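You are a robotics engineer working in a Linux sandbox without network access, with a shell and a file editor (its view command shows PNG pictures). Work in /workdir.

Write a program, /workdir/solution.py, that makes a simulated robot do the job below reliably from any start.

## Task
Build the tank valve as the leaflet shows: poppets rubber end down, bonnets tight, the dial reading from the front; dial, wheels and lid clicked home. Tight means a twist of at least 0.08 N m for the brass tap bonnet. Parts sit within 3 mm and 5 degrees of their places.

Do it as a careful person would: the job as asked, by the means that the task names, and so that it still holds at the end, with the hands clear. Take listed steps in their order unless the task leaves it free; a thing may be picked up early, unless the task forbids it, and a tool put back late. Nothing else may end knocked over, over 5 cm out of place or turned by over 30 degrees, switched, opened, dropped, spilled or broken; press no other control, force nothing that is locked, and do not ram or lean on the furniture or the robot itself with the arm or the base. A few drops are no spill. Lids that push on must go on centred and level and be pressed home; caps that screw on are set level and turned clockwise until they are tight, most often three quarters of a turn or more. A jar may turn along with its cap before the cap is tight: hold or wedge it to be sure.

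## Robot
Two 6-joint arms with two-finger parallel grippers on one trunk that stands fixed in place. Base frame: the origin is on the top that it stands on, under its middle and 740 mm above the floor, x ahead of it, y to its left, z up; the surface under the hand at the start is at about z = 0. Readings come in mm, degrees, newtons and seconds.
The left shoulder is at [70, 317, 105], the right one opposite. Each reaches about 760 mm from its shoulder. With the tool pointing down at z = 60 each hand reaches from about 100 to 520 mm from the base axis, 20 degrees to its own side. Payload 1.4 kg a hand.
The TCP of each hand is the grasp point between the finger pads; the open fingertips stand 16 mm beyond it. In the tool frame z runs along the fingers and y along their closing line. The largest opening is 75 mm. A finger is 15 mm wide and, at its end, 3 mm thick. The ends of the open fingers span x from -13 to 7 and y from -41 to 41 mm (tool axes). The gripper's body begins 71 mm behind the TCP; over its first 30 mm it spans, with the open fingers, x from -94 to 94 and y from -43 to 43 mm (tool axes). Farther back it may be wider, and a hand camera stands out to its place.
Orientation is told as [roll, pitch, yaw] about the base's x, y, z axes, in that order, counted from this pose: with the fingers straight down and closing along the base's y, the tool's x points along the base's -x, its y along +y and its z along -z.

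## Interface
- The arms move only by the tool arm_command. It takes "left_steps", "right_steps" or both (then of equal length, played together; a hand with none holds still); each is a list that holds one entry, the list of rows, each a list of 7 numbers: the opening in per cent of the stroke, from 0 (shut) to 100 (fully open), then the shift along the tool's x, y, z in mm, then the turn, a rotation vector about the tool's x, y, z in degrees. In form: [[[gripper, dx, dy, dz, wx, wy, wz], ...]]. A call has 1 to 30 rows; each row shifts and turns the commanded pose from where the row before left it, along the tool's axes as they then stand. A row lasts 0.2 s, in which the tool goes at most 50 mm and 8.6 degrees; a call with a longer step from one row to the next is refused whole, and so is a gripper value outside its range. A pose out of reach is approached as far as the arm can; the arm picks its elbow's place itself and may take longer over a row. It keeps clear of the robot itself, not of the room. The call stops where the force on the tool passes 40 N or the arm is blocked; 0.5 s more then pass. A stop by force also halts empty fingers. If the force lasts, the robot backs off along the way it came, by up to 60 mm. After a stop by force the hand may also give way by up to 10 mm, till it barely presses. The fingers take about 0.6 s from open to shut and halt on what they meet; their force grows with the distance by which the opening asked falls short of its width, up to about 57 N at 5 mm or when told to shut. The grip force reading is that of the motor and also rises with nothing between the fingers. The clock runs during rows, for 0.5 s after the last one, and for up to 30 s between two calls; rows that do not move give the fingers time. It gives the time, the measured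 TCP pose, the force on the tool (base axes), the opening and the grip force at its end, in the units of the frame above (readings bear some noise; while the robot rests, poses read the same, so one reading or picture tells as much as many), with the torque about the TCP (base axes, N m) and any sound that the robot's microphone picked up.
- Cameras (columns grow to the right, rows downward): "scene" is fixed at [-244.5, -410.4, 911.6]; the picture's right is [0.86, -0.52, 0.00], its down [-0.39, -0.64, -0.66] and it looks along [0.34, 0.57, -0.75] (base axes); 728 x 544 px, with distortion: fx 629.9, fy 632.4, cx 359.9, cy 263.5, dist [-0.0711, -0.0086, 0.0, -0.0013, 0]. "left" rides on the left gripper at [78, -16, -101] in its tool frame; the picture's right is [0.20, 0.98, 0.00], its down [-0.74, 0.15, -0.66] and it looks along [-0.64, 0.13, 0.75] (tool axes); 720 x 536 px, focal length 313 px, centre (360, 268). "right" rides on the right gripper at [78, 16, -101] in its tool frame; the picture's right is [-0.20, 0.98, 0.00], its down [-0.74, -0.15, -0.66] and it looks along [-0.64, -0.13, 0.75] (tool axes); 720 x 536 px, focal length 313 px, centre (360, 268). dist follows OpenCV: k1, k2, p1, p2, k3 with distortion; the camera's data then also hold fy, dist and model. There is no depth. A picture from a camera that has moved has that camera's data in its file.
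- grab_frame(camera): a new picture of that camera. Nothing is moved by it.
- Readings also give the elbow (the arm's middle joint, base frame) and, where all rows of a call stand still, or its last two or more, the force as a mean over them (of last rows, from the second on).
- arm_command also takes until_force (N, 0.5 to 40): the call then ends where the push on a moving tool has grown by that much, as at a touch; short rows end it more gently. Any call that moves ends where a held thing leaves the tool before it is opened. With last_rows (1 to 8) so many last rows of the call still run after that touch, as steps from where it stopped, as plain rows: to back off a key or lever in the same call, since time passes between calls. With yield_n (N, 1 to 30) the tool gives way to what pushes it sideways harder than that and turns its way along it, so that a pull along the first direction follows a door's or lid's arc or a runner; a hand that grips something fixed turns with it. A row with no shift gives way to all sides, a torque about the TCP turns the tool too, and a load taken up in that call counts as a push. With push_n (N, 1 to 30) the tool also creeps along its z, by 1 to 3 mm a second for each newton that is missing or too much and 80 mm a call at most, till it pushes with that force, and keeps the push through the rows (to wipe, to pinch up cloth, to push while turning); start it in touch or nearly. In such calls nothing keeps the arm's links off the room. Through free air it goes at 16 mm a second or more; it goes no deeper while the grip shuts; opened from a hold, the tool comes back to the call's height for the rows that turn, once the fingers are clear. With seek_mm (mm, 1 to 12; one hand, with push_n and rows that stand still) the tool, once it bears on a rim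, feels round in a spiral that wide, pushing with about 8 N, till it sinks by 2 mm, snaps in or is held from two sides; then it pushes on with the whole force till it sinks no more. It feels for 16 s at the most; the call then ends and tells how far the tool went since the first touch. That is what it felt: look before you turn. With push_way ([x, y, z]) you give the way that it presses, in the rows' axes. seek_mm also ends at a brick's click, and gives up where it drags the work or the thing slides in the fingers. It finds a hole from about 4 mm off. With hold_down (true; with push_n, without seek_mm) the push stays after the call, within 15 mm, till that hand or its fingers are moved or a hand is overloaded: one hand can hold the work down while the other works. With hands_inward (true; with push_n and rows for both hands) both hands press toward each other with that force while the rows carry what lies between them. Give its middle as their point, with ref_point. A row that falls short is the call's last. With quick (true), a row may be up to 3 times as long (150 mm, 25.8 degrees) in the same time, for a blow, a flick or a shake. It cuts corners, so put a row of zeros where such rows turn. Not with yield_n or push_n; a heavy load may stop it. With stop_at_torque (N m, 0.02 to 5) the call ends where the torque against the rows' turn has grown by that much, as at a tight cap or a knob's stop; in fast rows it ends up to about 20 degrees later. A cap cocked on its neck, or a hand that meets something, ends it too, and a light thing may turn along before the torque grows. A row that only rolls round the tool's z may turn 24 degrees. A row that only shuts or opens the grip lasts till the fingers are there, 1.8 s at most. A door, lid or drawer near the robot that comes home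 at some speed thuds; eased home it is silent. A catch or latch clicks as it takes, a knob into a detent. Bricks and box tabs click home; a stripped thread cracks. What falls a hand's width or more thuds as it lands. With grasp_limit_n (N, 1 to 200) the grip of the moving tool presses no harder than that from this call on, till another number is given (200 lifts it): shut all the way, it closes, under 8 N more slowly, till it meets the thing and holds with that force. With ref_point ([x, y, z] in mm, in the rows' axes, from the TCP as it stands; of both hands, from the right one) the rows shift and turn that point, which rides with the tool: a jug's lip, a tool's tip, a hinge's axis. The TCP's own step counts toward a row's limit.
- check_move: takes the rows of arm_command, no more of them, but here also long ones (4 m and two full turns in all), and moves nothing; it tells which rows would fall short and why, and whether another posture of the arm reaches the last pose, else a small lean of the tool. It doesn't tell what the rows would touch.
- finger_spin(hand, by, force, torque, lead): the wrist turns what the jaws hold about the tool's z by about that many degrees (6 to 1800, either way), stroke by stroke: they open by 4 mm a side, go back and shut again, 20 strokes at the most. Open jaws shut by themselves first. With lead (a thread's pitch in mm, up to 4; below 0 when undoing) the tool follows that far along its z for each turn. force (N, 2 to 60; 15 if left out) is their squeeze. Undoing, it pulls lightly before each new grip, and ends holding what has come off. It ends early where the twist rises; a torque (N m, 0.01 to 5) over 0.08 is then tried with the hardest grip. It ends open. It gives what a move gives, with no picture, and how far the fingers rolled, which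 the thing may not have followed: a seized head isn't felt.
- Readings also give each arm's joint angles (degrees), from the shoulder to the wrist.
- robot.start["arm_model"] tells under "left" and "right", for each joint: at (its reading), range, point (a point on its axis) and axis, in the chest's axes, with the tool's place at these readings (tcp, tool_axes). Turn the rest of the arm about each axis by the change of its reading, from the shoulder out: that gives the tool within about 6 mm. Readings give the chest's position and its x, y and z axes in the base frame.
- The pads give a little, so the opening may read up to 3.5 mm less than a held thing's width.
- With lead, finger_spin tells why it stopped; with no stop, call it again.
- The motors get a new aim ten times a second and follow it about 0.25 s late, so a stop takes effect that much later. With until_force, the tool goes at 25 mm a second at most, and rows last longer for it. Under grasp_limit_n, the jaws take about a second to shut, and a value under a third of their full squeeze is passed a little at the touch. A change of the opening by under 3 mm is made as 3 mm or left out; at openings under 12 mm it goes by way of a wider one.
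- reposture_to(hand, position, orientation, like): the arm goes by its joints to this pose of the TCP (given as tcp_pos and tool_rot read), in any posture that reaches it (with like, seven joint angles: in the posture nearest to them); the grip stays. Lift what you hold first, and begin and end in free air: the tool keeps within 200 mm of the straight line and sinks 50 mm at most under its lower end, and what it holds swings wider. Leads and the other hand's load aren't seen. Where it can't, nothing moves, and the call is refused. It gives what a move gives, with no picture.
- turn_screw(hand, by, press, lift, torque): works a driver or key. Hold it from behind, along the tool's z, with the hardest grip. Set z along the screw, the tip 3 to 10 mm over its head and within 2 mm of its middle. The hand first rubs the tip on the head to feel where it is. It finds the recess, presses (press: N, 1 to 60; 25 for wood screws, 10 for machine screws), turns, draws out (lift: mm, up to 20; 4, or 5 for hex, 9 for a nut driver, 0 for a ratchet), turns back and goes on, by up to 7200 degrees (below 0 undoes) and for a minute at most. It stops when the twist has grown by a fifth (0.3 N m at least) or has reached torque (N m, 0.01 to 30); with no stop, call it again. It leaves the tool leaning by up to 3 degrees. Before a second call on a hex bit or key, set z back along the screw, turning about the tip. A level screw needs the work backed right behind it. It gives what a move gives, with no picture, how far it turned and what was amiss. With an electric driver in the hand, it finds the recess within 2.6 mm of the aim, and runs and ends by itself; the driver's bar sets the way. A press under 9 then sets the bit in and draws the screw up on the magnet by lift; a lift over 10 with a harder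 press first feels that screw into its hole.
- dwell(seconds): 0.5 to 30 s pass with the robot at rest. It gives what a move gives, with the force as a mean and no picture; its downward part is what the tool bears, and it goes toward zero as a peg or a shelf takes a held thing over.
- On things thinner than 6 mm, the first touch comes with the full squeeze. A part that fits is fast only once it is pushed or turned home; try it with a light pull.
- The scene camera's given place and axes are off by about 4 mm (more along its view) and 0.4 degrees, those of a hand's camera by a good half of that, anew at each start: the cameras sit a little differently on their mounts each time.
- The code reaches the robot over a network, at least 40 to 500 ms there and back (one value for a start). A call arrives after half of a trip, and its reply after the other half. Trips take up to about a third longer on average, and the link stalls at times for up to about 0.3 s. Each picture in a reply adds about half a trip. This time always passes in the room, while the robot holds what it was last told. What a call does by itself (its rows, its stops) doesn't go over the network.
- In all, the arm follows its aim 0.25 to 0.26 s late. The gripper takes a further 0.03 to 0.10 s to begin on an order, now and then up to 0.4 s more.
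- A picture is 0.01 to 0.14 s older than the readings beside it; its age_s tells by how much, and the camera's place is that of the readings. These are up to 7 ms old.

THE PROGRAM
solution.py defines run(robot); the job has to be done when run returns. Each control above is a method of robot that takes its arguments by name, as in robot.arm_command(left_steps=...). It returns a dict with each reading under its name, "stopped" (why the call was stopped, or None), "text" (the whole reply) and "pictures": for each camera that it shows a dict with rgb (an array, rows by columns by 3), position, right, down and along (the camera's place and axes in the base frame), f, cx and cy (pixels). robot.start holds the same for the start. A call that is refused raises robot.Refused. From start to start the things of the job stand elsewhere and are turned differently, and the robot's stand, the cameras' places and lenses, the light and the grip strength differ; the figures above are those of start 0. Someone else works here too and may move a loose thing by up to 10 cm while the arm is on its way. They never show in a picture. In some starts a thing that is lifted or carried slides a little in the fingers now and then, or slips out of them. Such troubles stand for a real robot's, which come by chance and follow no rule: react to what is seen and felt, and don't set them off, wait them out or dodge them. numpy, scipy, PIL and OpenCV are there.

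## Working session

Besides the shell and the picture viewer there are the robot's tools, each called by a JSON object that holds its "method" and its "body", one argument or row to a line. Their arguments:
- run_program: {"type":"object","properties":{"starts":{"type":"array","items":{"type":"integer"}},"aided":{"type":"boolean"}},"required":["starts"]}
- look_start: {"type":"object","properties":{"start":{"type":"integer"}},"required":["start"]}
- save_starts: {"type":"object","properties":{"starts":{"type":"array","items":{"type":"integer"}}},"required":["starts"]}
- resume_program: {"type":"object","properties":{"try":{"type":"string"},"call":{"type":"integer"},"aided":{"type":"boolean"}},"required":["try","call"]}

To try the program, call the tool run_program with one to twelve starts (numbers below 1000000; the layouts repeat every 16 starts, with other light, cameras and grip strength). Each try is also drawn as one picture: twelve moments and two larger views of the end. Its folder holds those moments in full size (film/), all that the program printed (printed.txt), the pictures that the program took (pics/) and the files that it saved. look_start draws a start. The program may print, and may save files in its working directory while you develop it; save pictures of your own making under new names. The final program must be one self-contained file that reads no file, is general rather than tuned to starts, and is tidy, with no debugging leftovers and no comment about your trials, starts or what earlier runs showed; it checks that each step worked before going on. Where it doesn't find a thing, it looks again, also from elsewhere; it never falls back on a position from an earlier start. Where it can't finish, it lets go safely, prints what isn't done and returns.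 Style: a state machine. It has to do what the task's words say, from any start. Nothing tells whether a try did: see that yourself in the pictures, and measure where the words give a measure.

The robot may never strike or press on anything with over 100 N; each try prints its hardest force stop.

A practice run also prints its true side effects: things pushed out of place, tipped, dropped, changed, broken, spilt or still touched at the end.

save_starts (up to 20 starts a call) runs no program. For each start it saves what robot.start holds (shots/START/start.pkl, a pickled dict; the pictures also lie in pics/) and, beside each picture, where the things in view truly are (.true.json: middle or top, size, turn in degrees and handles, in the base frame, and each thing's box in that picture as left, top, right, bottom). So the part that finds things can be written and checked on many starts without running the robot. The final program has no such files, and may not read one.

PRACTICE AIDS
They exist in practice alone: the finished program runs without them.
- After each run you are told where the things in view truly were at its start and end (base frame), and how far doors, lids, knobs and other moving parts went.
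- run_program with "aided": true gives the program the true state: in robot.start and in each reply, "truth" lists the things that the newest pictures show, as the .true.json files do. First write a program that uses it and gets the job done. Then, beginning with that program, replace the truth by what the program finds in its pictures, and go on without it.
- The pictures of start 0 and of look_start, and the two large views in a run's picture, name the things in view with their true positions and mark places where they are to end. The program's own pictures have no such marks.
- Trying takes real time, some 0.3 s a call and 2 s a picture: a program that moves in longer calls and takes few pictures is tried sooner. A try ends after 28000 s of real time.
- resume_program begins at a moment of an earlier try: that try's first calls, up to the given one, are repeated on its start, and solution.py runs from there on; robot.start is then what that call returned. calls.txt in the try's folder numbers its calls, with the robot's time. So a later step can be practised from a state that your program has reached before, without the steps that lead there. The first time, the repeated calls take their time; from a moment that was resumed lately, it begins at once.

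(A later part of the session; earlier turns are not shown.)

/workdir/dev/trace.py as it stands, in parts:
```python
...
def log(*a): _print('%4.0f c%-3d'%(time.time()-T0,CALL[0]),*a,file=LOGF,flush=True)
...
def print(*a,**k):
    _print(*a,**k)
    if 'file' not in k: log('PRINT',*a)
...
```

```bash
cd /workdir; cat src/e_vision.py; sed -n 1,156p src/h_find.py
```

```text
# --------------------------------------------------------------------------------------
# Pictures, and fitting a shape's edges to them.
# --------------------------------------------------------------------------------------

class View:
    """A picture with its lens, the camera's pose, and the things that block the sight."""

    def __init__(self, picture):
        self.rgb = np.asarray(picture["rgb"])
        self.image = cv2.GaussianBlur(self.rgb.astype(np.float32), (0, 0), 0.6)
        self.focal = np.array([picture["f"], picture.get("fy", picture["f"])], float)
        self.centre = np.array([picture["cx"], picture["cy"]], float)
        self.bend = np.asarray(picture.get("dist", np.zeros(5)), float)
        left, _, right = np.linalg.svd(np.c_[picture["right"], picture["down"], picture["along"]])
        self.camera = pose(picture["position"], left @ right)
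        self.joints = None      # of the arm that took it
        self.hand = []          # what blocks the sight: (shape, pose in the camera's frame, margin)
        self.screens = []       # the same for things on the bench
        self.maps = {}
        self.tones = None       # its colours as against those of the bench

    def pixels(self, points):
        """Where points given in the camera's frame fall."""
        plane = points[..., :2] / np.maximum(points[..., 2:], 1.0)
        if self.bend.any():
            k1, k2, p1, p2, k3 = self.bend
            x, y = plane[..., 0], plane[..., 1]
            r2 = np.minimum(x * x + y * y, 1.5)
            gain = 1 + r2 * (k1 + r2 * (k2 + r2 * k3))
            plane = np.stack([x * gain + 2 * p1 * x * y + p2 * (r2 + 2 * x * x),
                              y * gain + p1 * (r2 + 2 * y * y) + 2 * p2 * x * y], axis=-1)
        return plane * self.focal + self.centre

    def project(self, points):
        return self.pixels(carry(inverse(self.camera), points))

    def rays(self, pixels):
        matrix = np.array([[self.focal[0], 0, self.centre[0]],
                           [0, self.focal[1], self.centre[1]], [0, 0, 1]])
        plane = cv2.undistortPoints(np.reshape(pixels, (-1, 1, 2)).astype(float), matrix, self.bend)
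        return np.c_[plane[:, 0], np.ones(len(plane))] @ self.camera[:3, :3].T

    def on_level(self, pixels, height):
        """Where the pixels' rays meet the level plane at a height."""
        rays, eye = self.rays(pixels), self.camera[:3, 3]
        return eye + rays * (height - eye[2]) / np.minimum(rays[:, 2:], -1e-3)

    def inside(self, pixels):
        size = np.array(self.rgb.shape[1::-1])
        return ((pixels >= 3) & (pixels <= size - 4)).all(axis=-1)

    def shows(self, points):
        """Which points, given in the camera's frame, are in the picture and not blocked."""
        clear = self.inside(self.pixels(points)) & (points[:, 2] > 20)
        for shape, frame, margin in self.hand + self.screens:
            local = inverse(frame)
            clear[clear] = ~shape.hides(carry(local, points[clear]), local[:3, 3], margin)
        return clear

    def sample(self, pixels, image=None):
        image = self.image if image is None else image
        grid = pixels.reshape(len(pixels), -1, 2).astype(np.float32)
        values = cv2.remap(image, grid, None, cv2.INTER_LINEAR, borderMode=cv2.BORDER_REPLICATE)
        return values.reshape(pixels.shape[:-1] + image.shape[2:])

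    def outline(self, shape, placed, gap=3.0):
        """The edge points of a shape (placed in the camera's frame), their pixels and normals."""
        eye = inverse(placed)[:3, 3]
        scale = norm(eye - shape.middle) / self.focal[0]
        points, directions = shape.edges(eye, gap * scale)
        seen = self.shows(carry(placed, points))
        points, directions = points[seen], directions[seen]
        pixels = self.pixels(carry(placed, points))
        along = self.pixels(carry(placed, points + 0.1 * scale * directions)) - pixels
        keep = np.linalg.norm(along, axis=1) > 0.03
        return points[keep], pixels[keep], unit(along[keep]) @ np.array([[0, 1], [-1, 0]])

    def nearest_edges(self, pixels, normals, reach):
        """How far along each normal the likeliest edge lies, and its contrast."""
        offsets = np.arange(-reach - 1.5, reach + 1.6, 0.5)
        sideways = normals @ np.array([[0, 1], [-1, 0]])
        grid = (pixels[:, None, None] + offsets[:, None, None] * normals[:, None, None]
                + np.array([-1.4, 0, 1.4])[:, None] * sideways[:, None, None])
        profile = self.sample(grid).mean(axis=2)
        slope = np.linalg.norm(profile[:, 2:] - profile[:, :-2], axis=2)
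        contrast = slope / np.sqrt(profile[:, 1:-1].mean(axis=2) + 15)
        before, here, after = slope[:, :-2], slope[:, 1:-1], slope[:, 2:]
        offsets, contrast = offsets[2:-2], contrast[:, 1:-1]
        merit = np.where((here >= before) & (here > after), contrast, 0)
        merit = np.minimum(merit, 3.0) * np.exp(-0.5 * (offsets / (0.7 * reach)) ** 2)
        best = (np.arange(len(pixels)), merit.argmax(axis=1))
        bend = np.minimum(before[best] - 2 * here[best] + after[best], -1e-6)
        fine = np.clip(0.25 * (before[best] - after[best]) / bend, -0.25, 0.25)
        return offsets[best[1]] + fine, np.where(merit[best] > 0, contrast[best], 0)


@dataclass
class Fit:
    pose: np.ndarray
    quality: float              # share of the outline that has an edge on it
    points: int
    information: np.ndarray     # about a step in the shape's own frame, from the edges alone


def fit_shape(shape, start, views, slack, reaches=(8, 5, 3, 2, 1.5), gap=3.0, expected=None):
    """Move a shape from a first pose until its edges lie on those in the pictures.

    slack: how far the pose may be from the expected one (or else from the first one), as six
    numbers in the shape's frame or as their covariance. reaches: in pixels, one for each round.
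    """
    slack = np.asarray(slack, float)
    prior = np.diag(slack ** -2.0) if slack.ndim == 1 else np.linalg.inv(slack)
    current, expected = start, first_of(expected, start)
    for reach in reaches:
        slopes, misses, contrasts = [], [], []
        for view in views:
            placed = inverse(view.camera) @ current
            points, pixels, normals = view.outline(shape, placed, gap)
            if len(points) < 4:
                continue
            miss, contrast = view.nearest_edges(pixels, normals, reach)
            slopes.append(np.stack([
                np.sum((view.pixels(carry(placed @ from_step(step), points)) - pixels) * normals, 1)
                for step in 0.01 * np.eye(6)], axis=1) / 0.01)
            misses.append(miss)
            contrasts.append(contrast)
        if sum(map(len, misses)) < 12:
            return Fit(start, 0.0, 0, np.zeros((6, 6)))
        slope, miss, contrast = np.vstack(slopes), np.concatenate(misses), np.concatenate(contrasts)
        trust = np.clip((contrast - 0.2) / 0.8, 0, 1) / 0.9 ** 2
        step, away = np.zeros(6), to_step(inverse(expected) @ current)
        for width in np.linspace(1.0, 0.3, 6) * reach:
            weight = trust / (1 + ((miss - slope @ step) / width) ** 2) ** 2
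            information = slope.T @ (slope * weight[:, None])
            step = np.linalg.solve(information + prior, slope.T @ (weight * miss) - prior @ away)
        current = current @ from_step(step)
    on_edge = np.clip((contrast - 0.2) / 0.4, 0, 1) * np.exp(-0.5 * ((miss - slope @ step) / 0.8) ** 2)
    return Fit(current, float(on_edge.mean()), len(miss), information)


def edge_maps(view, spread):
    """For eight directions of the normal: how clear an edge lies near each pixel."""
    if spread not in view.maps:
        image = cv2.GaussianBlur(view.image, (0, 0), 0.7)
        scale = 1 / np.sqrt(image.mean(axis=2) + 15)
        dx, dy = (cv2.Sobel(image, cv2.CV_32F, *order, scale=0.125) for order in ((1, 0), (0, 1)))
        xx, xy, yy = (np.sum(a * b, axis=2) * scale ** 2 for a, b in ((dx, dx), (dx, dy), (dy, dy)))
        strength = np.clip((np.sqrt(xx + yy) - 0.12) / 0.6, 0, 1)
        kernel = cv2.getStructuringElement(cv2.MORPH_ELLIPSE, (2 * spread + 1,) * 2)
        maps = []
        for angle in np.arange(8) * np.pi / 8:
            c, s = math.cos(angle), math.sin(angle)
            share = (c * c * xx + 2 * c * s * xy + s * s * yy) / (xx + yy + 1e-9)
            plain = cv2.dilate((strength * share ** 3).astype(np.float32), kernel)
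            maps.append(cv2.GaussianBlur(plain, (0, 0), 0.5 * spread + 0.3))
        view.maps[spread] = np.array(maps)
    return view.maps[spread]


def search_shape(view, shape, poses, shifts, keep=3, spread=2):
    """Try a shape at the poses, each with every shift, and return the best few as (score, pose)."""
    maps, to_camera, found = edge_maps(view, spread), inverse(view.camera), []
    height, width = maps.shape[1:]
    moves = shifts @ to_camera[:3, :3].T
    for start in poses:
        points, _, normals = view.outline(shape, to_camera @ start, gap=5.0)
        if len(points) < 10:
            continue
        thin = slice(None, None, 1 + len(points) // 200)
        points, normals = points[thin], normals[thin]
        bins = np.round(np.arctan2(normals[:, 1], normals[:, 0]) * 8 / np.pi).astype(int) % 8
        pixels = np.round(view.pixels(carry(to_camera @ start, points) + moves[:, None])).astype(int)
        scores = maps[bins, np.clip(pixels[..., 1], 0, height - 1),
                      np.clip(pixels[..., 0], 0, width - 1)].mean(axis=1)
        found.append((float(scores.max()), shifted(start, shifts[scores.argmax()])))
    return sorted(found, key=lambda item: -item[0])[:keep]


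def level_shifts(reach, step, heights=(0.0,)):
    span = np.arange(-(reach // step), reach // step + 1) * step
    return np.array([(x, y, z) for x in span for y in span for z in heights
                     if math.hypot(x, y) <= reach + 1e-6], float)


# --------------------------------------------------------------------------------------
# Finding things in pictures.
# --------------------------------------------------------------------------------------

GOOD_FIT, POOR_FIT = 0.68, 0.4


def peaks(scores, count, apart_by):
    """The rows and columns of the highest values that lie some cells apart."""
    scores, found = scores.astype(np.float32), []
    for _ in range(count):
        row, column = np.unravel_index(scores.argmax(), scores.shape)
        found.append((row, column))
        cv2.circle(scores, (int(column), int(row)), apart_by, float(scores.min()), -1)
    return found


def find_valve(view, leeway=(12, 12, 8, 1, 1, 6)):
    """The best fit of the valve: first its red tank, then all its edges."""
    cell = 8
    grid = np.stack(np.meshgrid(np.arange(-200, 900, cell), np.arange(-900, 900, cell), [35.0]), -1)[:, :, 0]
    pixels = view.project(grid)
    red, green, blue = np.moveaxis(np.log(view.sample(pixels) + 5), -1, 0)
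    redness = np.clip((red - green - 1.5 * np.abs(green - blue - 0.1)) / 0.5, 0, 1) * view.inside(pixels)
    offsets = np.arange(-16, 17) * cell
    radius = np.hypot(*np.meshgrid(offsets, offsets))
    kernel = 1.0 * ((radius > 60) & (radius < 100)) - 0.7 * ((radius > 108) & (radius < 128))
    fits = []
    for spot in peaks(cv2.filter2D(redness.astype(np.float32), -1, kernel), 2, 15):
        poses = [flat(*grid[spot][:2], 0, yaw) for yaw in range(0, 360, 10)]
        for _, start in search_shape(view, VALVE.shape, poses, level_shifts(27, 3), keep=6, spread=1):
            fits.append(fit_shape(VALVE.shape, start, [view], leeway, (3, 2, 1.5), 2.0))
    return max(fits, key=lambda fit: fit.quality, default=Fit(np.eye(4), 0.0, 0, np.zeros((6, 6))))


def find_leaflet(view, valve):
    """The best fit of the leaflet, which stands behind the valve and faces it."""
    shifts = np.array([(x, y, 0) for x in range(-110, 111, 6) for y in range(-300, 301, 6)], float)
    poses = [valve @ flat(290, 0, 0, yaw) for yaw in np.arange(-40, 41, 2.5)]
    found = search_shape(view, LEAFLET.shape, poses, shifts @ valve[:3, :3].T, keep=4)
    fits = [fit_shape(LEAFLET.shape, start, [view], (10, 10, 4, 0.7, 0.7, 3), (5, 3, 2))
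            for _, start in found]
    return max(fits, key=lambda fit: fit.quality, default=Fit(np.eye(4), 0.0, 0, np.zeros((6, 6))))


def see_valve(view, expected):
    """Fit the valve near where it is expected; if need be, search widely around there."""
    leeway = (20, 20, 20, 6, 6, 6)
    fit = fit_shape(VALVE.shape, expected, [view], leeway, (6, 4, 3, 2, 1.5))
    if fit.quality < 0.65:
        middle = carry(expected, (0, 0, 55))
        ray = middle - view.camera[:3, 3]
        poses = [pose(middle, turn(unit(ray) * roll)) @ pose(-middle) @ expected for roll in range(-9, 10, 3)]
        across = np.linalg.svd(ray[None])[2][[1, 2, 0]]
        shifts = level_shifts(0.2, 0.009, (-0.08, -0.04, 0, 0.04, 0.08)) @ across * norm(ray)
        for _, start in search_shape(view, VALVE.shape, poses, shifts, keep=3, spread=3):
            other = fit_shape(VALVE.shape, start, [view], leeway, (8, 6, 4, 3, 2, 1.5))
            fit = max(fit, other, key=lambda each: each.quality)
    return fit


def faced(kind, view, seen):
    """A seen pose; a dial's is turned so that its x points to the top of its scale, if that shows."""
    if kind is not DIAL or seen[2, 2] < 0.8:
        return seen
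    angles = np.arange(-180, 180, 2.0)
    points = carry(inverse(view.camera) @ seen, ring(11.5, 14.9, corners=len(angles), phase=-180))
    shown = view.shows(points)
    if shown.mean() < 0.6:
        return seen
    colours = view.sample(view.pixels(points)[:, None])[:, 0]
    tint = np.log(colours[:, 0] + 10) - np.log(colours[:, 1] + 10)
    turns = np.arange(-180, 180, 0.5)
    at = wrap(angles[shown] - turns[:, None])
    scales = np.interp(at, (-92, -86, 51, 57, 86, 92), (0, -0.6, -0.6, 1, 1, 0))
    matches = unit(scales - scales.mean(axis=1, keepdims=True)) @ unit(tint[shown] - tint[shown].mean())
    return seen @ flat(0, 0, 0, turns[matches.argmax()]) if matches.max() > 0.8 else seen


def at_rest(kind, seen):
    """The pose near a seen one in which a thing stands or lies level, or None if it leans."""
    rest, seen = max(itertools.product(kind.rests, seen @ kind.turns),
                     key=lambda pair: round(pair[0][2, :3] @ pair[1][2, :3], 6))
    if angle_between(rest[2, :3], seen[2, :3]) > 11:
        return None
    level = flat(0, 0, 0, yaw_of(seen @ inverse(rest))) @ rest
    shift = carry(seen, kind.shape.middle) - carry(level, kind.shape.middle)
    return shifted(level, shift * (1, 1, abs(shift[2]) > 5))


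def nearest_turn(kind, seen, expected):
    """Of the poses that look like the seen one, that which is turned most like the expected one."""
    turns = np.vstack([kind.turns, kind.turns @ kind.end_over_end]) if kind is POPPET else kind.turns
    seen = max(seen @ turns, key=lambda each: np.sum(each[:3, :3] * expected[:3, :3]))
    return seen if kind.period else seen @ flat(0, 0, 0, yaw_of(inverse(seen) @ expected))


class Eyes:
    """Fits things to pictures, minding what else is known to stand in the way."""

    def __init__(self, bench):
        self.bench = bench

    def screen(self, view, thing):
        def cone(each):
            return math.degrees(math.asin(min(1, (each.kind.shape.radius + 10) / norm(each.middle - eye))))

        eye, to_camera = view.camera[:3, 3], inverse(view.camera)
        view.screens = [(other.kind.shape, to_camera @ other.pose, 0.8) for other in self.bench.things
                        if other is not thing
                        and angle_between(other.middle - eye, thing.middle - eye) < cone(other) + cone(thing)]

    def fit(self, thing, views, start, slack, expected=None):
        for view in views:
            self.screen(view, thing)
        shape = thing.kind.shape
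        return fit_shape(shape, start, views, slack, (5, 3, 2, 1.5), 2.0 if shape.radius < 40 else 3.0, expected)

    def fit_resting(self, thing, views, start, leaning=False):
        """Fit a thing that rests on something level, or that leans anyhow."""
        middle = inverse(start) @ pose(carry(start, thing.kind.shape.middle))
        spin = 0.1 if thing.kind.period == 0 and abs(start[2, 2]) > 0.99 else 6
        spreads = (3, 3, 3, 6, 6, 6) if leaning else (3, 3, 1, 0.4, 0.4, spin)
        return self.fit(thing, views, start, slack_about(middle, spreads))

    def fit_seated(self, thing, view):
        """Fit a part where it was put in, unless it is seen clearly better higher up or lower down."""
        kind, leeway = thing.kind, (0.7, 0.7, 3, 2, 2, 4)
        turns = [thing.pose @ flat(0, 0, 0, yaw) for yaw in (range(0, kind.period, 6) if 0 < kind.period < 90 else [0])]
        self.screen(view, thing)
        best = (-1.0, None)
        for heights, odds in ((range(-2, 3), 1.0), (range(-6, 25), 0.9)):
            for _, start in search_shape(view, kind.shape, turns, np.outer(heights, UP), keep=2):
                fit = self.fit(thing, [view], start, leeway)
                best = max(best, (odds * fit.quality, fit), key=lambda each: each[0])
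        return best[1] or Fit(thing.pose, 0.0, 0, np.zeros((6, 6)))

    def fit_load(self, arm, view, aside):
        """Fit the held thing. It may have slid up or down and tilted about the pinch, and may be a
        little aside of where it was taken. One camera tells next to nothing of its distance."""
        load, tool = arm.load, arm.tool
        thing, expected, pinch = load.thing, tool @ load.taken, tool @ load.pinch
        sight, plumb = (pinch @ pose(rotation=rot_y(heading((way @ tool[:3, :3])[::-2])))
                        for way in (pinch[:3, 3] - view.camera[:3, 3], -UP))
        slack = (slack_about(inverse(expected) @ sight, (aside, 0.5, 0.25, 0.7, 1, 0.7))
                 + slack_about(inverse(expected) @ plumb, (0, 0, 1.5, 0, 3, 0.5)))
        fit = self.fit(thing, [view], thing.pose, slack, expected)
        if fit.quality < GOOD_FIT:
            slides = np.array([x * sight[:3, 0] + z * plumb[:3, 2] for x in range(-2, 3) for z in range(-8, 9)])
            poses = [pinch @ pose(rotation=rot_y(tilt)) @ inverse(pinch) @ expected for tilt in range(-16, 17, 4)]
            for _, start in search_shape(view, thing.kind.shape, poses, slides):
                other = self.fit(thing, [view], start, slack, expected)
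                fit = other if other.quality > fit.quality + 0.05 else fit
        return fit
```

```bash
cd /workdir; cat dev/ins.py; for r in 029 031 032; do python3 dev/ins.py $r; done | cut -c1-200 | head -90; sed -n 1,75p dev/trace.py
```

```text
import re,sys,glob,numpy as np
rows=[];tot={}
for f in sorted(sum([glob.glob('/workdir/runs/%s_start*/log.txt'%r) for r in sys.argv[1:]],[])):
    L=open(f).read().split('\n'); step=None; seat=None; pend=None; ins=False
    for l in L:
        m=re.search(r'MOVE (.*) (left|right) cost .* tilt (\d+)/(\d+) w (\S+)',l)
        if m: step=m.group(1); tilt=int(m.group(4)); w=m.group(5)
        if l.endswith(' INSERT'): n=0; k=(step.split()[-1],tilt>30); tot.setdefault(k,[0,0]); tot[k][0]+=1
        m=re.search(r'over seat \[(.*)\]',l)
        if m:
            seat=np.array(m.group(1).split(),float)
            if pend: print(*pend,'-> %5.1f %5.1f'%(np.hypot(*seat[:2]),seat[2])); pend=None
        if 'seek_mm' in l:
            n+=1; tot[k][1]+=n==1
            pend=(f.split('/')[-2],l.split()[1],step.ljust(15),'tilt %2d'%tilt,'try',n,'off %.1f z %.1f'%(np.hypot(*seat[:2]),seat[2]),re.search(r'first touch: (\[.*?\])',l).group(1) if 'first touch: [' in l else '', (l.split('stopped')[1][22:60] if 'stopped' in l else ''))
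print(tot)
029_start166 c495 right hose stub tilt  7 try 1 off 1.9 z 117.0 [1.0, 0.1, 0.5]  ->   2.0  78.8
029_start167 c243 right bonnet    tilt 60 try 1 off 1.4 z 89.4 [5.5, 9.5, -1.5]  ->  13.1  88.0
029_start167 c256 right bonnet    tilt 60 try 2 off 0.9 z 88.9 [7.5, 4.0, -0.6]  ->   5.3  89.1
029_start167 c269 right bonnet    tilt 60 try 3 off 4.6 z 89.2 [5.0, 7.8, -1.7]  ->  13.6  88.0
029_start167 c283 right bonnet    tilt 60 try 4 off 0.6 z 89.4 [8.0, 7.9, -1.0]  ->  11.2  88.7
029_start167 c297 right bonnet    tilt 60 try 5 off 3.9 z 89.5 [7.0, 1.1, -0.9]  ->   9.3  88.8
029_start167 c501 green wheel     tilt 15 try 1 off 1.5 z 103.7 [0.6, -1.2, -7.1] : it sank and bears again, or is held  ->   0.6  96.4
029_start168 c221 right bonnet    tilt 52 try 1 off 3.8 z 90.1 [5.9, 5.4, -1.2]  ->  11.3  89.1
029_start168 c425 housing         tilt 15 try 1 off 1.1 z 45.0 [0.7, -0.4, -0.1]  ->   1.1  41.3
029_start169 c109 right poppet    tilt  8 try 1 off 0.7 z 74.0 [2.4, 0.3, -1.2]  ->   2.2  61.4
029_start169 c376 red wheel       tilt  8 try 1 off 0.5 z 102.6 [0.3, -0.3, -8.1] : it sank and bears again, or is held  ->   0.2  94.1
029_start170 c106 right poppet    tilt 23 try 1 off 2.2 z 74.3 [-0.7, 1.4, -0.7]  ->   2.2  61.5
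029_start170 c131 left bonnet     tilt 15 try 1 off 1.4 z 90.0 [-0.6, 1.5, -12.9] : it sank and bears again, or is held  ->   0.3  77.0
029_start170 c310 right bonnet    tilt 45 try 1 off 2.8 z 89.5 [-7.2, 3.7, -0.9]  ->  12.7  90.0
029_start170 c325 right bonnet    tilt 45 try 2 off 1.8 z 88.5 [-0.7, -0.5, -2.2]  ->   1.6  77.2
029_start170 c508 dial            tilt 23 try 1 off 0.7 z 81.1 [-0.8, 0.8, -0.3]  ->   0.3  75.6
029_start170 c535 red wheel       tilt 15 try 1 off 0.6 z 101.7 [-0.6, 0.6, -0.2]  ->   0.3  94.0
029_start170 c563 green wheel     tilt 30 try 1 off 1.1 z 101.7 [-0.9, -0.6, -0.8]  ->   0.7  93.9
029_start172 c257 right bonnet    tilt 45 try 1 off 0.8 z 89.5 [-1.0, -0.2, -1.9]  it sank and bears again, or is held f ->   0.4  77.1
029_start172 c460 green wheel     tilt 15 try 1 off 0.9 z 103.1 [-0.7, 0.0, -8.4]  it sank and bears again, or is held f ->   0.3  93.9
029_start173 c451 red wheel       tilt 15 try 1 off 0.4 z 101.2 [1.1, -0.5, -0.1]  ->   4.4  94.6
029_start173 c476 green wheel     tilt  8 try 1 off 0.7 z 102.4 [0.5, 0.1, -8.0]  it sank and bears again, or is held f ->   0.2  93.9
029_start174 c233 right bonnet    tilt 52 try 1 off 3.3 z 89.8 [-2.3, -2.0, -5.6]  it sank and bears again, or is held f ->  11.6  84.5
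029_start174 c249 right bonnet    tilt 52 try 2 off 0.8 z 89.9 [-7.9, -0.1, -0.6]  ->   9.4  89.3
029_start174 c264 right bonnet    tilt 52 try 3 off 3.8 z 89.1 [-4.6, -1.2, -0.6]  ->   5.8  89.3
029_start174 c278 right bonnet    tilt 52 try 4 off 3.0 z 89.9 [-3.0, 0.1, -1.2]  ->   9.6  88.4
029_start174 c291 right bonnet    tilt 52 try 5 off 2.9 z 89.6 [-4.0, -1.1, -0.9]  ->   9.7  89.5
029_start174 c345 right bonnet    tilt  0 try 1 off 0.7 z 89.6 [-0.2, 1.7, -12.6] : it sank and bears again, or is held  ->   0.2  76.3
029_start174 c479 red wheel       tilt  0 try 1 off 1.4 z 102.5 [0.9, -1.2, -0.1]  ->   5.6 103.0
029_start174 c489 red wheel       tilt  0 try 2 off 1.6 z 103.1 [0.9, -1.2, -0.2]  ->   5.1 103.2
029_start174 c575 left hose stub  tilt  7 try 1 off 1.5 z 118.1 [-4.9, -1.6, -36.7] : it sank and bears again, or is held  ->   1.6  78.4
029_start175 c128 left bonnet     tilt 45 try 1 off 1.0 z 87.3 [0.3, 0.7, -2.2]  ->   0.7  77.1
029_start175 c342 dial            tilt 23 try 1 off 0.2 z 80.6 [0.6, -0.8, 0.0]  ->   0.2  75.7
029_start175 c397 green wheel     tilt 15 try 1 off 0.3 z 102.5 [-0.9, 1.0, -0.3]  ->   0.2  94.8
029_start176 c483 left hose stub  tilt  8 try 1 off 1.4 z 116.9 [0.8, 2.6, 0.3]  ->   4.8 117.3
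{('poppet', False): [23, 2], ('bonnet', False): [11, 2], ('rotor', False): [12, 0], ('dial', False): [12, 2], ('wheel', False): [24, 9], ('housing', False): [12, 1], ('stub', False): [23, 3], ('lid', 
031_start178 c144 left bonnet     tilt 15 try 1 off 1.3 z 90.2 [-1.3, 0.5, -12.6] : it sank and bears again, or is held  ->   0.5  77.3
031_start178 c364 dial            tilt  8 try 1 off 3.1 z 80.5 [-0.5, 0.8, -0.1]  ->   0.9  75.3
031_start178 c412 green wheel     tilt 23 try 1 off 0.4 z 101.6 [0.6, -0.5, -0.5]  ->   0.3  93.8
031_start178 c468 left hose stub  tilt 23 try 1 off 0.9 z 115.4 [-1.7, -0.6, -0.1]  ->   2.5  78.2
031_start180 c505 right hose stub tilt 15 try 1 off 2.2 z 113.6 [2.2, 1.2, -0.2]  ->   0.8  79.5
031_start181 c382 red wheel       tilt  0 try 1 off 0.5 z 101.4 [-0.1, 0.6, 0.0]  ->   0.4  93.8
031_start181 c434 housing         tilt  8 try 1 off 1.3 z 45.1 [2.3, -1.9, 2.8]  ->   1.1  41.3
031_start183 c373 dial            tilt  8 try 1 off 1.3 z 80.1 [-1.4, 0.5, -4.9]  ->   0.7  75.6
031_start183 c398 red wheel       tilt  8 try 1 off 0.8 z 101.1 [-0.7, -0.1, -7.9] : it sank and bears again, or is held  ->   0.5  93.2
031_start183 c422 green wheel     tilt 23 try 1 off 0.5 z 103.8 [0.4, -0.3, -9.6] : it sank and bears again, or is held  ->   1.0  93.7
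031_start183 c514 right hose stub tilt 15 try 1 off 1.8 z 113.8 [-1.1, 2.3, -0.4]  ->   1.2  75.5
031_start184 c154 left bonnet     tilt  8 try 1 off 0.5 z 87.2 [0.6, -0.2, -2.8]  ->   0.9  77.7
031_start184 c504 left hose stub  tilt 23 try 1 off 1.8 z 118.5 [-2.1, -1.3, -0.7]  ->   2.5 114.9
031_start186 c495 rotor           tilt 15 try 1 off 0.4 z 70.2 [-1.2, -0.3, 0.5]  ->   0.3  63.3
031_start186 c544 red wheel       tilt 15 try 1 off 1.6 z 103.9 [-1.0, -1.0, -6.6] : it sank and bears again, or is held  ->   0.9  98.0
031_start186 c584 green wheel     tilt 30 try 1 off 0.8 z 101.1 [0.0, -0.4, -7.9] : it sank and bears again, or is held  ->   0.7  93.1
031_start186 c658 housing         tilt 23 try 1 off 0.8 z 45.4 [-0.6, 0.7, -0.4]  ->   3.6  40.1
031_start187 c128 left bonnet     tilt  8 try 1 off 0.6 z 90.7 [0.7, -0.3, -2.3]  ->   0.3  76.5
031_start187 c399 green wheel     tilt 15 try 1 off 0.3 z 101.1 [0.9, 0.0, 0.0]  ->   0.8  93.8
031_start188 c131 left bonnet     tilt 38 try 1 off 1.1 z 88.4 [1.1, -1.0, -1.0]  ->   0.1  75.2
031_start188 c406 red wheel       tilt  8 try 1 off 0.4 z 101.7 [1.1, -0.4, -0.1]  ->   1.5  94.1
031_start189 c133 left bonnet     tilt  8 try 1 off 0.3 z 87.0 [0.8, 0.0, -3.2]  ->   0.7  75.5
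031_start189 c590 lid             tilt  7 try 1 off 2.4 z 114.0 [1.3, 1.0, -0.3]  ->   0.6 109.8
{('poppet', False): [23, 0], ('bonnet', False): [13, 4], ('rotor', True): [1, 0], ('dial', False): [12, 2], ('wheel', False): [25, 8], ('housing', False): [12, 2], ('stub', False): [24, 4], ('lid', Fa
032_start191 c379 green wheel     tilt 15 try 1 off 1.1 z 103.1 [-0.2, 0.8, -8.3] : it sank and bears again, or is held  ->   0.4  94.3
032_start191 c480 lid             tilt 22 try 1 off 0.9 z 113.2 [-0.6, 1.5, 0.5]  ->   3.2 109.6
032_start193 c92 left poppet     tilt  0 try 1 off 1.1 z 74.3 [-0.3, 1.9, -3.3]  ->   1.8  61.0
032_start193 c403 green wheel     tilt 30 try 1 off 0.9 z 102.9 [-0.3, -0.7, -9.6] : it sank and bears again, or is held  ->   0.3  93.2
032_start193 c452 left hose stub  tilt 15 try 1 off 1.7 z 114.3 [-1.0, 1.6, -0.7]  ->   1.1  79.8
032_start194 c225 right bonnet    tilt 15 try 1 off 1.1 z 89.8 [-0.2, -0.8, -12.6] : it sank and bears again, or is held  ->   0.5  76.8
032_start194 c401 green wheel     tilt 23 try 1 off 1.0 z 102.0 [0.5, 0.1, -8.3]  it sank and bears again, or is held f ->   0.4  93.6
032_start195 c294 right bonnet    tilt  0 try 1 off 1.4 z 89.6 [0.0, 0.5, -3.2]  ->   0.9  77.4
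032_start195 c695 right hose stub tilt  8 try 1 off 0.6 z 116.1 [-0.8, 2.3, -1.3]  ->   0.5 115.3
032_start196 c343 dial            tilt  8 try 1 off 1.1 z 79.5 [1.0, -0.2, -0.5]  ->   0.6  75.4
032_start196 c476 right hose stub tilt 15 try 1 off 2.6 z 114.1 [2.2, 0.8, -0.2]  ->   1.7  80.0
032_start197 c121 left poppet     tilt  0 try 1 off 1.4 z 74.2 [0.8, -1.8, -6.2]  ->   3.3  57.0
032_start198 c499 lid             tilt 37 try 1 off 0.7 z 113.9 [-0.9, 1.1, -0.7]  ->   0.5 108.2
032_start199 c394 red wheel       tilt  8 try 1 off 1.5 z 102.4 [-1.2, 0.2, -8.8] : it sank and bears again, or is held  ->   0.2  93.6
032_start199 c418 green wheel     tilt 23 try 1 off 0.8 z 103.4 [-0.5, 0.2, -2.9] : it sank and bears again, or is held  ->   0.8  92.5
032_start199 c466 left hose stub  tilt  8 try 1 off 1.0 z 116.8 [-1.2, 1.0, 0.6]  ->   1.1  90.0
032_start199 c539 lid             tilt 22 try 1 off 3.1 z 114.7 [-0.9, 0.6, -1.3]  ->   7.2 111.0
032_start201 c404 green wheel     tilt 15 try 1 off 0.6 z 101.6 [0.6, -0.7, 0.0]  ->   0.8  93.8
{('poppet', False): [24, 2], ('bonnet', False): [12, 2], ('bonnet', True): [13, 0], ('rotor', False): [11, 0], ('dial', False): [12, 1], ('wheel', False): [24, 6], ('housing', False): [12, 0], ('stub'


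# ---- dev only: tracing ----
import pickle,time,traceback
np.set_printoptions(precision=1, suppress=True, linewidth=250)
LOGF=open('log.txt','w'); T0=time.time(); CALL=[0]; FITS=[]; TRUTH={}; LAST_TRUTH=[]
_print=print; LASTH=['left']
def log(*a): _print('%4.0f c%-3d'%(time.time()-T0,CALL[0]),*a,file=LOGF,flush=True)
KINDS={'tap poppet':POPPET,'brass tap bonnet':BONNET,'gauge magnet rotor':ROTOR,'level dial':DIAL,'red hand wheel':RED_WHEEL,'green hand wheel':GREEN_WHEEL,'yellow valve housing':HOUSING,'vent hose stub':STUB,'clear housing lid':LID,'small drilled block':BLOCK,'tank valve leaflet':LEAFLET}
def thing_of(t):
    k=KINDS[t['name']]; base=flat(*t['centre'][:2],t['foot_top_z'][0],t['yaw']+{DIAL:90,HOUSING:90,LEAFLET:90}.get(k,0))
    if t['tilt']>45: base=base@k.rests[1]
    return Thing(k,base,k is LEAFLET)
def take_truth(r):
    if r.get('truth') is not None:
        LAST_TRUTH[:]=r['truth']
        for t in r['truth']:
            same=[k for k in TRUTH if k[0]==t['name']]
            near=[k for k in same if norm(np.array(k[1])-t['centre'])<15]
            if not near and len(same)>=(2 if KINDS.get(t['name']) in(POPPET,BONNET,STUB) else 1): near=[min(same,key=lambda k:norm(np.array(k[1])-t['centre']))]
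            for k in near: del TRUTH[k]
            TRUTH[t['name'],tuple(t['centre'])]=t
def spy(robot):
    take_truth(robot.start)
    for name in ('arm_command','grab_frame','finger_spin','dwell'):
        def wrapped(f=getattr(robot,name),name=name,**kw):
            CALL[0]+=1
            try: r=f(**kw)
            except Exception as e: log('   REFUSED',name,e); raise
            take_truth(r)
            extra=[l for l in r.get('text','').split('\n') if not l.startswith(('left_','right_','clock','chest','left joints','right joints'))]
            if name!='grab_frame':
                h=LASTH[0]='left' if 'left_steps' in kw else 'right' if 'right_steps' in kw else LASTH[0]
                o={k:v for k,v in kw.items() if 'steps' not in k and k!='push_way'}
                log('     ',name[:3],h[0],len(kw.get(h+'_steps',[[]])[0]),o or '','t%.0f'%r['clock'],'tcp',r[h+'_tcp_pos'],'F',r[h+'_contact_force'],'w',r[h+'_grip_width'],*(['T',r[h+'_wrist_torque'],'yaw',r[h+'_tool_rot'][2]] if 'stop_at_torque' in kw else []),*[e[:330].replace('; the commanded pose now lies on the row\'s line, as far along as the tool got','') for e in extra])
            return r
        setattr(robot,name,wrapped)
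def wrap_method(cls,name,after):
    f=getattr(cls,name)
    def g(self,*a,**k):
        r=f(self,*a,**k); after(self,r,*a,**k); return r
    setattr(cls,name,g)
LAGS=[]
_send=Arm.send
def send(self,readings,**o):
    r=_send(self,readings,**o)
    if not r: log('           lag mm',(self.reading-readings[-1])[:3,3])
    return r
Arm.send=send
def _look(self,v): v.call=CALL[0]; v.h=self.name; v.width=self.width; v.mount=self.mount; v.truth=list(LAST_TRUTH)
wrap_method(Arm,'look',_look)
def tr(thing,view):
    T=[t for t in view.truth if KINDS.get(t['name']) is thing.kind]; t=min(T,key=lambda t:norm(thing.middle-t['centre']),default=None)
    return ['TRUE',t['centre'],t['tilt'],t['yaw']] if t else []
def report(tag,thing,view,fit,start=None):
    c=carry(fit.pose,thing.kind.shape.middle)
    T=[t for t in view.truth if KINDS.get(t['name']) is thing.kind]; t=min(T,key=lambda t:norm(c-t['centre']),default=None)
    log('  ',tag,thing.kind.name,'q%.2f'%fit.quality,fit.points,'at',c,'tilt %.1f yaw %.1f'%(angle_between(fit.pose[:3,2],UP),yaw_of(fit.pose)),*(['TRUE',t['centre'],t['tilt'],t['yaw']] if t else []))
    FITS.append(dict(call=view.call,h=view.h,tag=tag,kind=thing.kind.name,pose=fit.pose,camera=view.camera,q=fit.quality,width=view.width,mount=view.mount,screens=None))
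def _conf(s,r,thing,view):
    log('   confirm',thing.kind.name,r,'at',thing.middle,'tilt %.0f yaw %.0f'%(angle_between(thing.pose[:3,2],UP),yaw_of(thing.pose)),'doubt %.1f'%thing.doubt,'scores',np.array(sorted(SC)[::-1][:4]).round(2).tolist(),*tr(thing,view)); SC.clear()
    FITS.append(dict(call=view.call,h=view.h,tag='confirm' if r else 'GONE',kind=thing.kind.name,pose=thing.pose,camera=view.camera,q=0,width=view.width,mount=view.mount,things=[(t.kind.name,t.pose,t.seated) for t in s.bench.things if t is not thing]))
SC=[]
wrap_method(Spotter,'score',lambda s,r,*a: SC.append(r))
_cf=Spotter.confirm
Spotter.confirm=lambda s,t,v:(SC.clear(),_cf(s,t,v))[1]
wrap_method(Spotter,'confirm',_conf)
_disc=Spotter.discover
def disc(s,view):
    old=list(s.bench.things); known=[(t.kind.name,t.pose,t.seated) for t in old]; L=_disc(s,view)
    FITS.append(dict(call=view.call,h=view.h,tag='survey',kind=None,pose=None,camera=view.camera,q=0,width=view.width,mount=view.mount,truth=view.truth,things=known,upset=[k.name for k in s.upset],fallen=[k.name for k in s.fallen]))
    for t in s.bench.things:
        if t not in old:
            log('   FOUND in',view.call,t.kind.name,t.middle,'tilt %.0f yaw %.0f'%(angle_between(t.pose[:3,2],UP),yaw_of(t.pose)),'doubt %.1f'%t.doubt,*tr(t,view))
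            FITS.append(dict(call=view.call,h=view.h,tag='found',kind=t.kind.name,pose=t.pose,camera=view.camera,q=0,width=view.width,mount=view.mount))
```

```bash
cd /workdir; sed -n 75,160p dev/trace.py; python3 - <<'E'
import re,glob,numpy as np
for f in sorted(sum([glob.glob('/workdir/runs/%s_start*/log.txt'%r) for r in ('029','031','032')],[])):
    L=open(f).read().split('\n'); on=False; out=[]
    for l in L:
        if 'MOVE lid' in l and 'final' in l: on=True; out=[l.split('tilt')[1].split()[0]]
        if not on: continue
        m=re.search(r'base housing q(\S+) (\d+)',l)
        if m: q=m[1]
        m=re.search(r'base off \[(.*)\]',l)
        if m: out.append('q%s %s'%(q[1:],','.join(m[1].split()[:3])))
        if 'seek_mm' in l: out.append('SEEK')
        if l.endswith('RELEASE'): out.append('REL')
        m=re.search(r'check lid q(\S+)',l)
        if m: out.append('L'+m[1])
    print(f.split('/')[-2][4:],' | '.join(out)[:200])
E
```

```text
            FITS.append(dict(call=view.call,h=view.h,tag='found',kind=t.kind.name,pose=t.pose,camera=view.camera,q=0,width=view.width,mount=view.mount))
    log('   view',view.call,'leads',[(l.thing.kind.name,round(float(l.score),2),l.thing.middle.round().tolist()) for l in L],'missing',[k.name for k in s.bench.missing()])
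    return L
Spotter.discover=disc
def _ov(s,v): v.call=CALL[0]; v.h='scene'; v.width=0; v.mount=np.eye(4); v.truth=[]
wrap_method(Job,'overview',_ov)
def _seat(s,r,view):
    report('check',s.placed,view,r[0]); log('      off',r[1],'likeness',np.round(s.spotter.likeness(Thing(s.placed.kind,r[0].pose),view),2).tolist() if 0 else '','fast',s.fast)
    FITS[-1]['things']=[(t.kind.name,t.pose,t.seated) for t in s.bench.things if t is not s.placed]
wrap_method(Job,'judge',_seat)
_fv=find_valve
def find_valve(*a):
    f=_fv(*a); log('   valve q %.2f'%f.quality,to_step(f.pose)); return f
def _load(s,r,arm,view,aside): report('load',arm.load.thing,view,r); log('      in hand',to_step(inverse(arm.tool)@r.pose@arm.load.grip.tool),'slide',to_step(inverse(arm.load.pinch)@inverse(arm.tool)@r.pose@inverse(arm.load.taken)@arm.load.pinch))
wrap_method(Eyes,'fit_load',_load)
LASTFIT=[None]
wrap_method(Eyes,'fit',lambda s,r,*a:LASTFIT.__setitem__(0,r))
def _base(s,r,view): b=s.bench.base(s.steps[0]); report('base',b,view,LASTFIT[0]); log('      base off',to_step(flat(0,0,-75)@inverse(b.pose)@r@flat(0,0,75)))
wrap_method(Job,'see_base',_base)
def _fr(s,r,thing,views,*a):
    pass
wrap_method(Eyes,'fit_resting',_fr)
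def _plan(s,m,step,things):
    if m: log('MOVE',step.title,m.arm.name,'cost %.1f'%m.cost,'from',m.thing.middle,'tilt %.0f/%.0f'%tuple(angle_between((p@m.grip.tool)[:3,2],-UP) for p in(m.start,m.goal)),'w',m.grip.width,'bite',m.grip.bite,'final' if m.final else 'RELAY %s tilt %.0f>%.0f'%(m.goal[:3,3],angle_between(m.start[:3,2],UP),angle_between(m.goal[:3,2],UP)))
wrap_method(Planner,'plan',_plan); wrap_method(Planner,'rescue',_plan)
def _ss(s,seat): log('      over seat',to_step(inverse(seat)@s.arm.tool@s.arm.load.pose))
wrap_method(Job,'sight_seat',_ss)
for _n in State.__members__:
    if hasattr(Job,_n.lower()):
        def _w(self,*a,f=getattr(Job,_n.lower()),n=_n):
            log(n); snapshot(self,n)
            try: return f(self,*a)
            except ValueError: log('BUG',traceback.format_exc()); raise
        setattr(Job,_n.lower(),_w)
import copy,zlib,base64,os
def snapshot(job,n):
    if n not in ('PLAN','SCREW','INSERT','PRESS','ALIGN','CHECK','RECOVER'): return
    def enc(o,memo):
        if id(o) in memo: return ('ref',memo[id(o)])
        if o is job.robot: return ('robot',)
        if isinstance(o,Kind): return ('kind',o.name)
        if isinstance(o,Step): return ('step',o.title)
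        if isinstance(o,(View,np.random.Generator)): return ('val',None)
        if isinstance(o,(list,tuple,set)): return (type(o).__name__,[enc(x,memo) for x in o])
        if type(o).__name__ in('Job','Arm','Bench','Eyes','Planner','Spotter','Calibration','Search','Move','Load','Thing','Grip','Lead'):
            memo[id(o)]=len(memo); return ('obj',type(o).__name__,memo[id(o)],{k:enc(v,memo) for k,v in vars(o).items() if k!='leads'})
        return ('val',o)
    os.makedirs('states',exist_ok=True); pickle.dump((n,enc(job,{})),open('states/%03d_%s.pkl'%(CALL[0],n),'wb'))
def revive(data,robot):
    K={k.name:k for k in list(LOOSE_THINGS)+[VALVE,STAND,LEAFLET]}; memo={}
    def dec(e):
        t=e[0]
        if t=='ref': return memo[e[1]]
        if t=='robot': return robot
        if t=='kind': return K[e[1]]
        if t=='step': return next(s for s in LEAFLET_STEPS if s.title==e[1])
        if t=='val': return e[1]
        if t=='obj':
            o=memo[e[2]]=object.__new__(globals()[e[1]]); vars(o).update({k:dec(v) for k,v in e[3].items()}); return o
        return dict(list=list,tuple=tuple,set=set)[t](dec(x) for x in e[1])
    n,e=data; job=dec(e); job.bench.dice=np.random.default_rng(0); job.spotter.leads=[]
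    return n,job
RESUME={}
def print(*a,**k):
    _print(*a,**k)
    if 'file' not in k: log('PRINT',*a)
def run(robot):
    spy(robot); job=None
    if RESUME:
        CALL[0]=RESUME['call']; n,job=revive(pickle.loads(zlib.decompress(base64.b64decode(RESUME['data']))),robot)
        job.find_valve=lambda: (delattr(job,'find_valve'),State[n])[1]
    job=job or Job(robot)
    try: job.run()
    except Exception: log(traceback.format_exc()); print('CRASH',traceback.format_exc()[-600:])
    finally: pickle.dump(dict(fits=FITS,lags=LAGS,things=[(t.kind.name,t.pose,t.seated) for t in job.bench.things]),open('fits.pkl','wb'))
start166 38/38 | q.75 -0.1,-1.4,0.8 | q.54 0.5,0.3,1.3 | q.66 1.5,-0.3,1.3 | REL | q.66 1.7,0.1,1. | L0.80
start167 23/22 | q.85 -0.6,-1.3,0.9 | q.49 -1.4,0.2,0.8 | q.67 -1.1,-1.8,1.3 | REL | q.63 -0.9,-1.6,0.7 | L0.85
start168 15/15 | q.85 -0.3,-0.7,1. | q.83 0.3,0.2,1.7 | q.52 0.7,-0.2,3. | REL | q.58 -0.5,-0.5,0.6 | L0.86
start169 15/15 | q.59 -0.8,0.4,1. | q.66 -2.2,-0.1,2.3 | q.76 -0.8,-1.7,1.4 | REL | q.72 -1.2,-2.4,0.8 | L0.87
start170 23/23 | q.62 -1.5,0.7,1.9 | q.54 -1.,-0.1,1.5 | q.61 -0.2,-1.2,1.6 | REL | q.60 -0.1,-0.7,0.9 | L0.88
start171 15/15 | q.78 -1.3,-1.,1.8 | q.74 -1.4,-0.7,2. | q.60 -1.2,-0.4,1.9 | REL | q.58 -0.9,-1.6,0.7 | L0.83
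start172 30/30 | q.61 -0.9,1.6,1.3 | q.60 0.1,-0.9,1.8 | q.48 -0.8,-0.4,0.9 | REL | q.36 -0.4,-1.3,0.7 | L0.90
start173 8/7 | q.74 -0.6,-1.3,0.9 | q.69 -0.8,-1.5,1.3 | q.61 -0.8,-1.7,1.2 | REL | q.52 -1.3,-1.1,0.4 | L0.90
start174 38/37 | q.66 -1.6,1.6,2.2 | q.77 -0.4,-0.9,1.6 | q.57 -1.,0.3,2.3 | REL | q.81 0.4,-1.2,0.8 | L0.78
start175 23/22 | q.85 1.1,1.4,0.8 | q.83 1.,1.3,1.4 | q.71 0.4,1.4,1.9 | REL | q.69 0.5,0.8,0.7 | L0.81
start176 8/8 | q.76 0.2,1.6,1.2 | q.70 0.1,1.4,1.5 | q.73 0.2,1.1,2. | REL | q.76 0.,0.6,1.1 | L0.82
start177 30/30 | q.74 1.,-0.,0.8 | q.70 1.1,-0.,0.8 | q.68 1.1,0.7,0.7 | REL | q.55 0.8,0.1,0.2 | L0.80
start178 23/22 | q.73 1.5,-0.9,-1.4 | q.76 0.1,0.2,0.4 | q.73 -1.3,-0.5,1.4 | REL | q.72 -0.7,-0.3,0.7 | L0.86
start179 23/22 | q.90 -0.3,-1.3,0.8 | q.90 0.2,-1.5,2. | q.76 -0.8,-1.2,1.4 | REL | q.75 -0.5,-0.6,0.1 | L0.86
start180 30/30 | q.47 -0.5,1.,-0. | q.43 -0.8,0.8,0.3 | q.37 -0.2,-1.2,2.7 | REL | q.45 0.8,1.,1.4 | L0.88
start181 8/7 | q.83 -0.1,1.2,-0.1 | q.79 -0.2,0.9,0.1 | q.51 -0.2,-0.7,0.3 | REL | q.62 0.3,-0.,0. | L0.86
start182 38/38 | q.65 -0.2,-0.,0.5 | q.58 1.8,0.4,0.7 | q.73 1.8,-0.2,0.9 | REL | q.67 1.6,-0.6,0.5 | L0.80
start183 23/22 | q.87 -0.5,-0.,0.9 | q.78 -0.9,-0.2,1.5 | q.76 -0.,0.4,1.4 | REL | q.69 0.3,0.3,0.1 | L0.86
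start184 15/15 | q.82 1.5,-1.6,-0.8 | q.60 0.3,-0.5,1.2 | q.60 0.5,-0.2,2.3 | REL | q.39 -0.8,-0.6,-1.7 | L0.87 | q.74 -0.7,-1.3,2.5 | q.72 -0.7,-1.,3.7 | L0.87 | q.59 0.,-1.3,-0.4 | q.70 0.4,-0.9,0.6 | L0.88 
start185 15/15 | q.83 -0.7,0.4,0.9 | q.73 0.2,0.6,1.5 | q.67 0.6,1.5,1.5 | REL | q.70 0.4,1.3,1.2 | L0.86
start186 23/23 | q.63 -0.3,1.4,1.7 | q.83 1.1,0.2,1.4 | q.73 0.1,-0.1,1.1 | REL | q.60 0.5,0.9,0.4 | L0.89
start187 15/15 | q.80 -0.7,-1.,1. | q.79 0.,-0.9,1.3 | q.44 -0.5,-1.,2.4 | REL | q.56 0.3,-0.3,0.4 | L0.84
start188 30/30 | q.66 -0.7,-0.4,1.3 | q.46 -1.8,-1.4,1.6 | q.31 -1.2,-1.5,2.3 | REL | q.27 -0.4,-1.1,1.5 | L0.88
start189 8/7 | q.72 -2.1,-1.3,0.7 | q.62 -1.5,-1.4,1.4 | q.48 -2.1,1.2,-1.7 | SEEK | q.50 1.4,1.2,0.3 | REL | q.17 -0.5,-2.5,-0.5 | L0.55
start190 38/38 | q.57 -0.3,-0.3,1.2 | q.78 0.7,-0.4,2.2 | q.77 -0.4,0.1,1.7 | REL | q.78 -0.3,-0.9,1.5 | L0.74
start191 23/22 | q.74 0.,-0.2,0.9 | q.72 -0.4,-1.2,1.4 | q.76 0.,-0.8,0.9 | SEEK | q.64 -0.9,-0.8,1.3 | REL | q.70 -0.1,-0.3,0.6 | L0.84
start192 8/7 | q.76 -0.9,1.3,1.2 | q.73 -0.9,0.4,1.3 | q.69 -1.1,0.5,1.3 | REL | q.75 -1.4,0.8,1.4 | L0.89
start193 30/30 | q.72 0.7,-0.6,1.6 | q.49 -0.8,-0.4,1.5 | q.54 0.4,0.8,1.3 | REL | q.60 1.8,-0.3,2.2 | L0.62
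start194 23/22 | q.82 -0.8,-0.3,0.5 | q.68 0.2,0.8,1.6 | q.70 0.6,0.8,1.3 | REL | q.68 -1.2,-0.6,0.1 | L0.84
start195 23/22 | q.63 -0.5,1.4,0.7 | q.80 -0.3,-1.,0.9 | q.53 -0.4,-0.9,1.2 | REL | q.73 -0.1,-1.4,2.2 | L0.86
start196 23/22 | q.82 -0.1,0.9,1.1 | q.85 -0.8,0.2,2.1 | q.58 -0.4,0.9,1.4 | REL | q.46 -0.3,0.5,-0. | L0.83
start197 8/7 | q.83 0.5,0.7,0.5 | q.82 0.8,1.,0.6 | q.66 1.,1.,2.1 | REL | q.72 0.6,0.6,0.6 | L0.88
start198 37/37 | q.84 0.1,-1.1,1. | q.79 1.4,-0.7,1.8 | q.76 1.8,-0.5,0.6 | SEEK | q.69 0.5,0.1,0.5 | REL | q.78 1.8,-0.2,0.5 | L0.81
start199 23/22 | q.85 0.2,0.2,1. | q.71 -3.1,0.9,-0.4 | q.83 -1.,0.1,1.3 | SEEK | q.54 0.8,0.5,2.5 | REL | q.74 -0.6,0.5,1. | L0.49 | q.68 -0.6,-0.6,0.3 | q.73 -0.7,-0.1,0.5 | L0.54 | q.76 -0.8,0.3,0. | q.75 -
start200 15/15 | q.84 -0.8,-1.1,1.2 | q.63 -0.5,-1.1,-0.5 | q.71 -1.1,-1.6,1.1 | REL | q.75 -1.,-0.6,0.5 | L0.85
start201 15/15 | q.81 -0.6,-1.1,1.4 | q.62 -0.3,-1.1,1.5 | q.74 -1.2,-1.2,1.7 | REL | q.60 -1.1,-2.1,0.9 | L0.83
```

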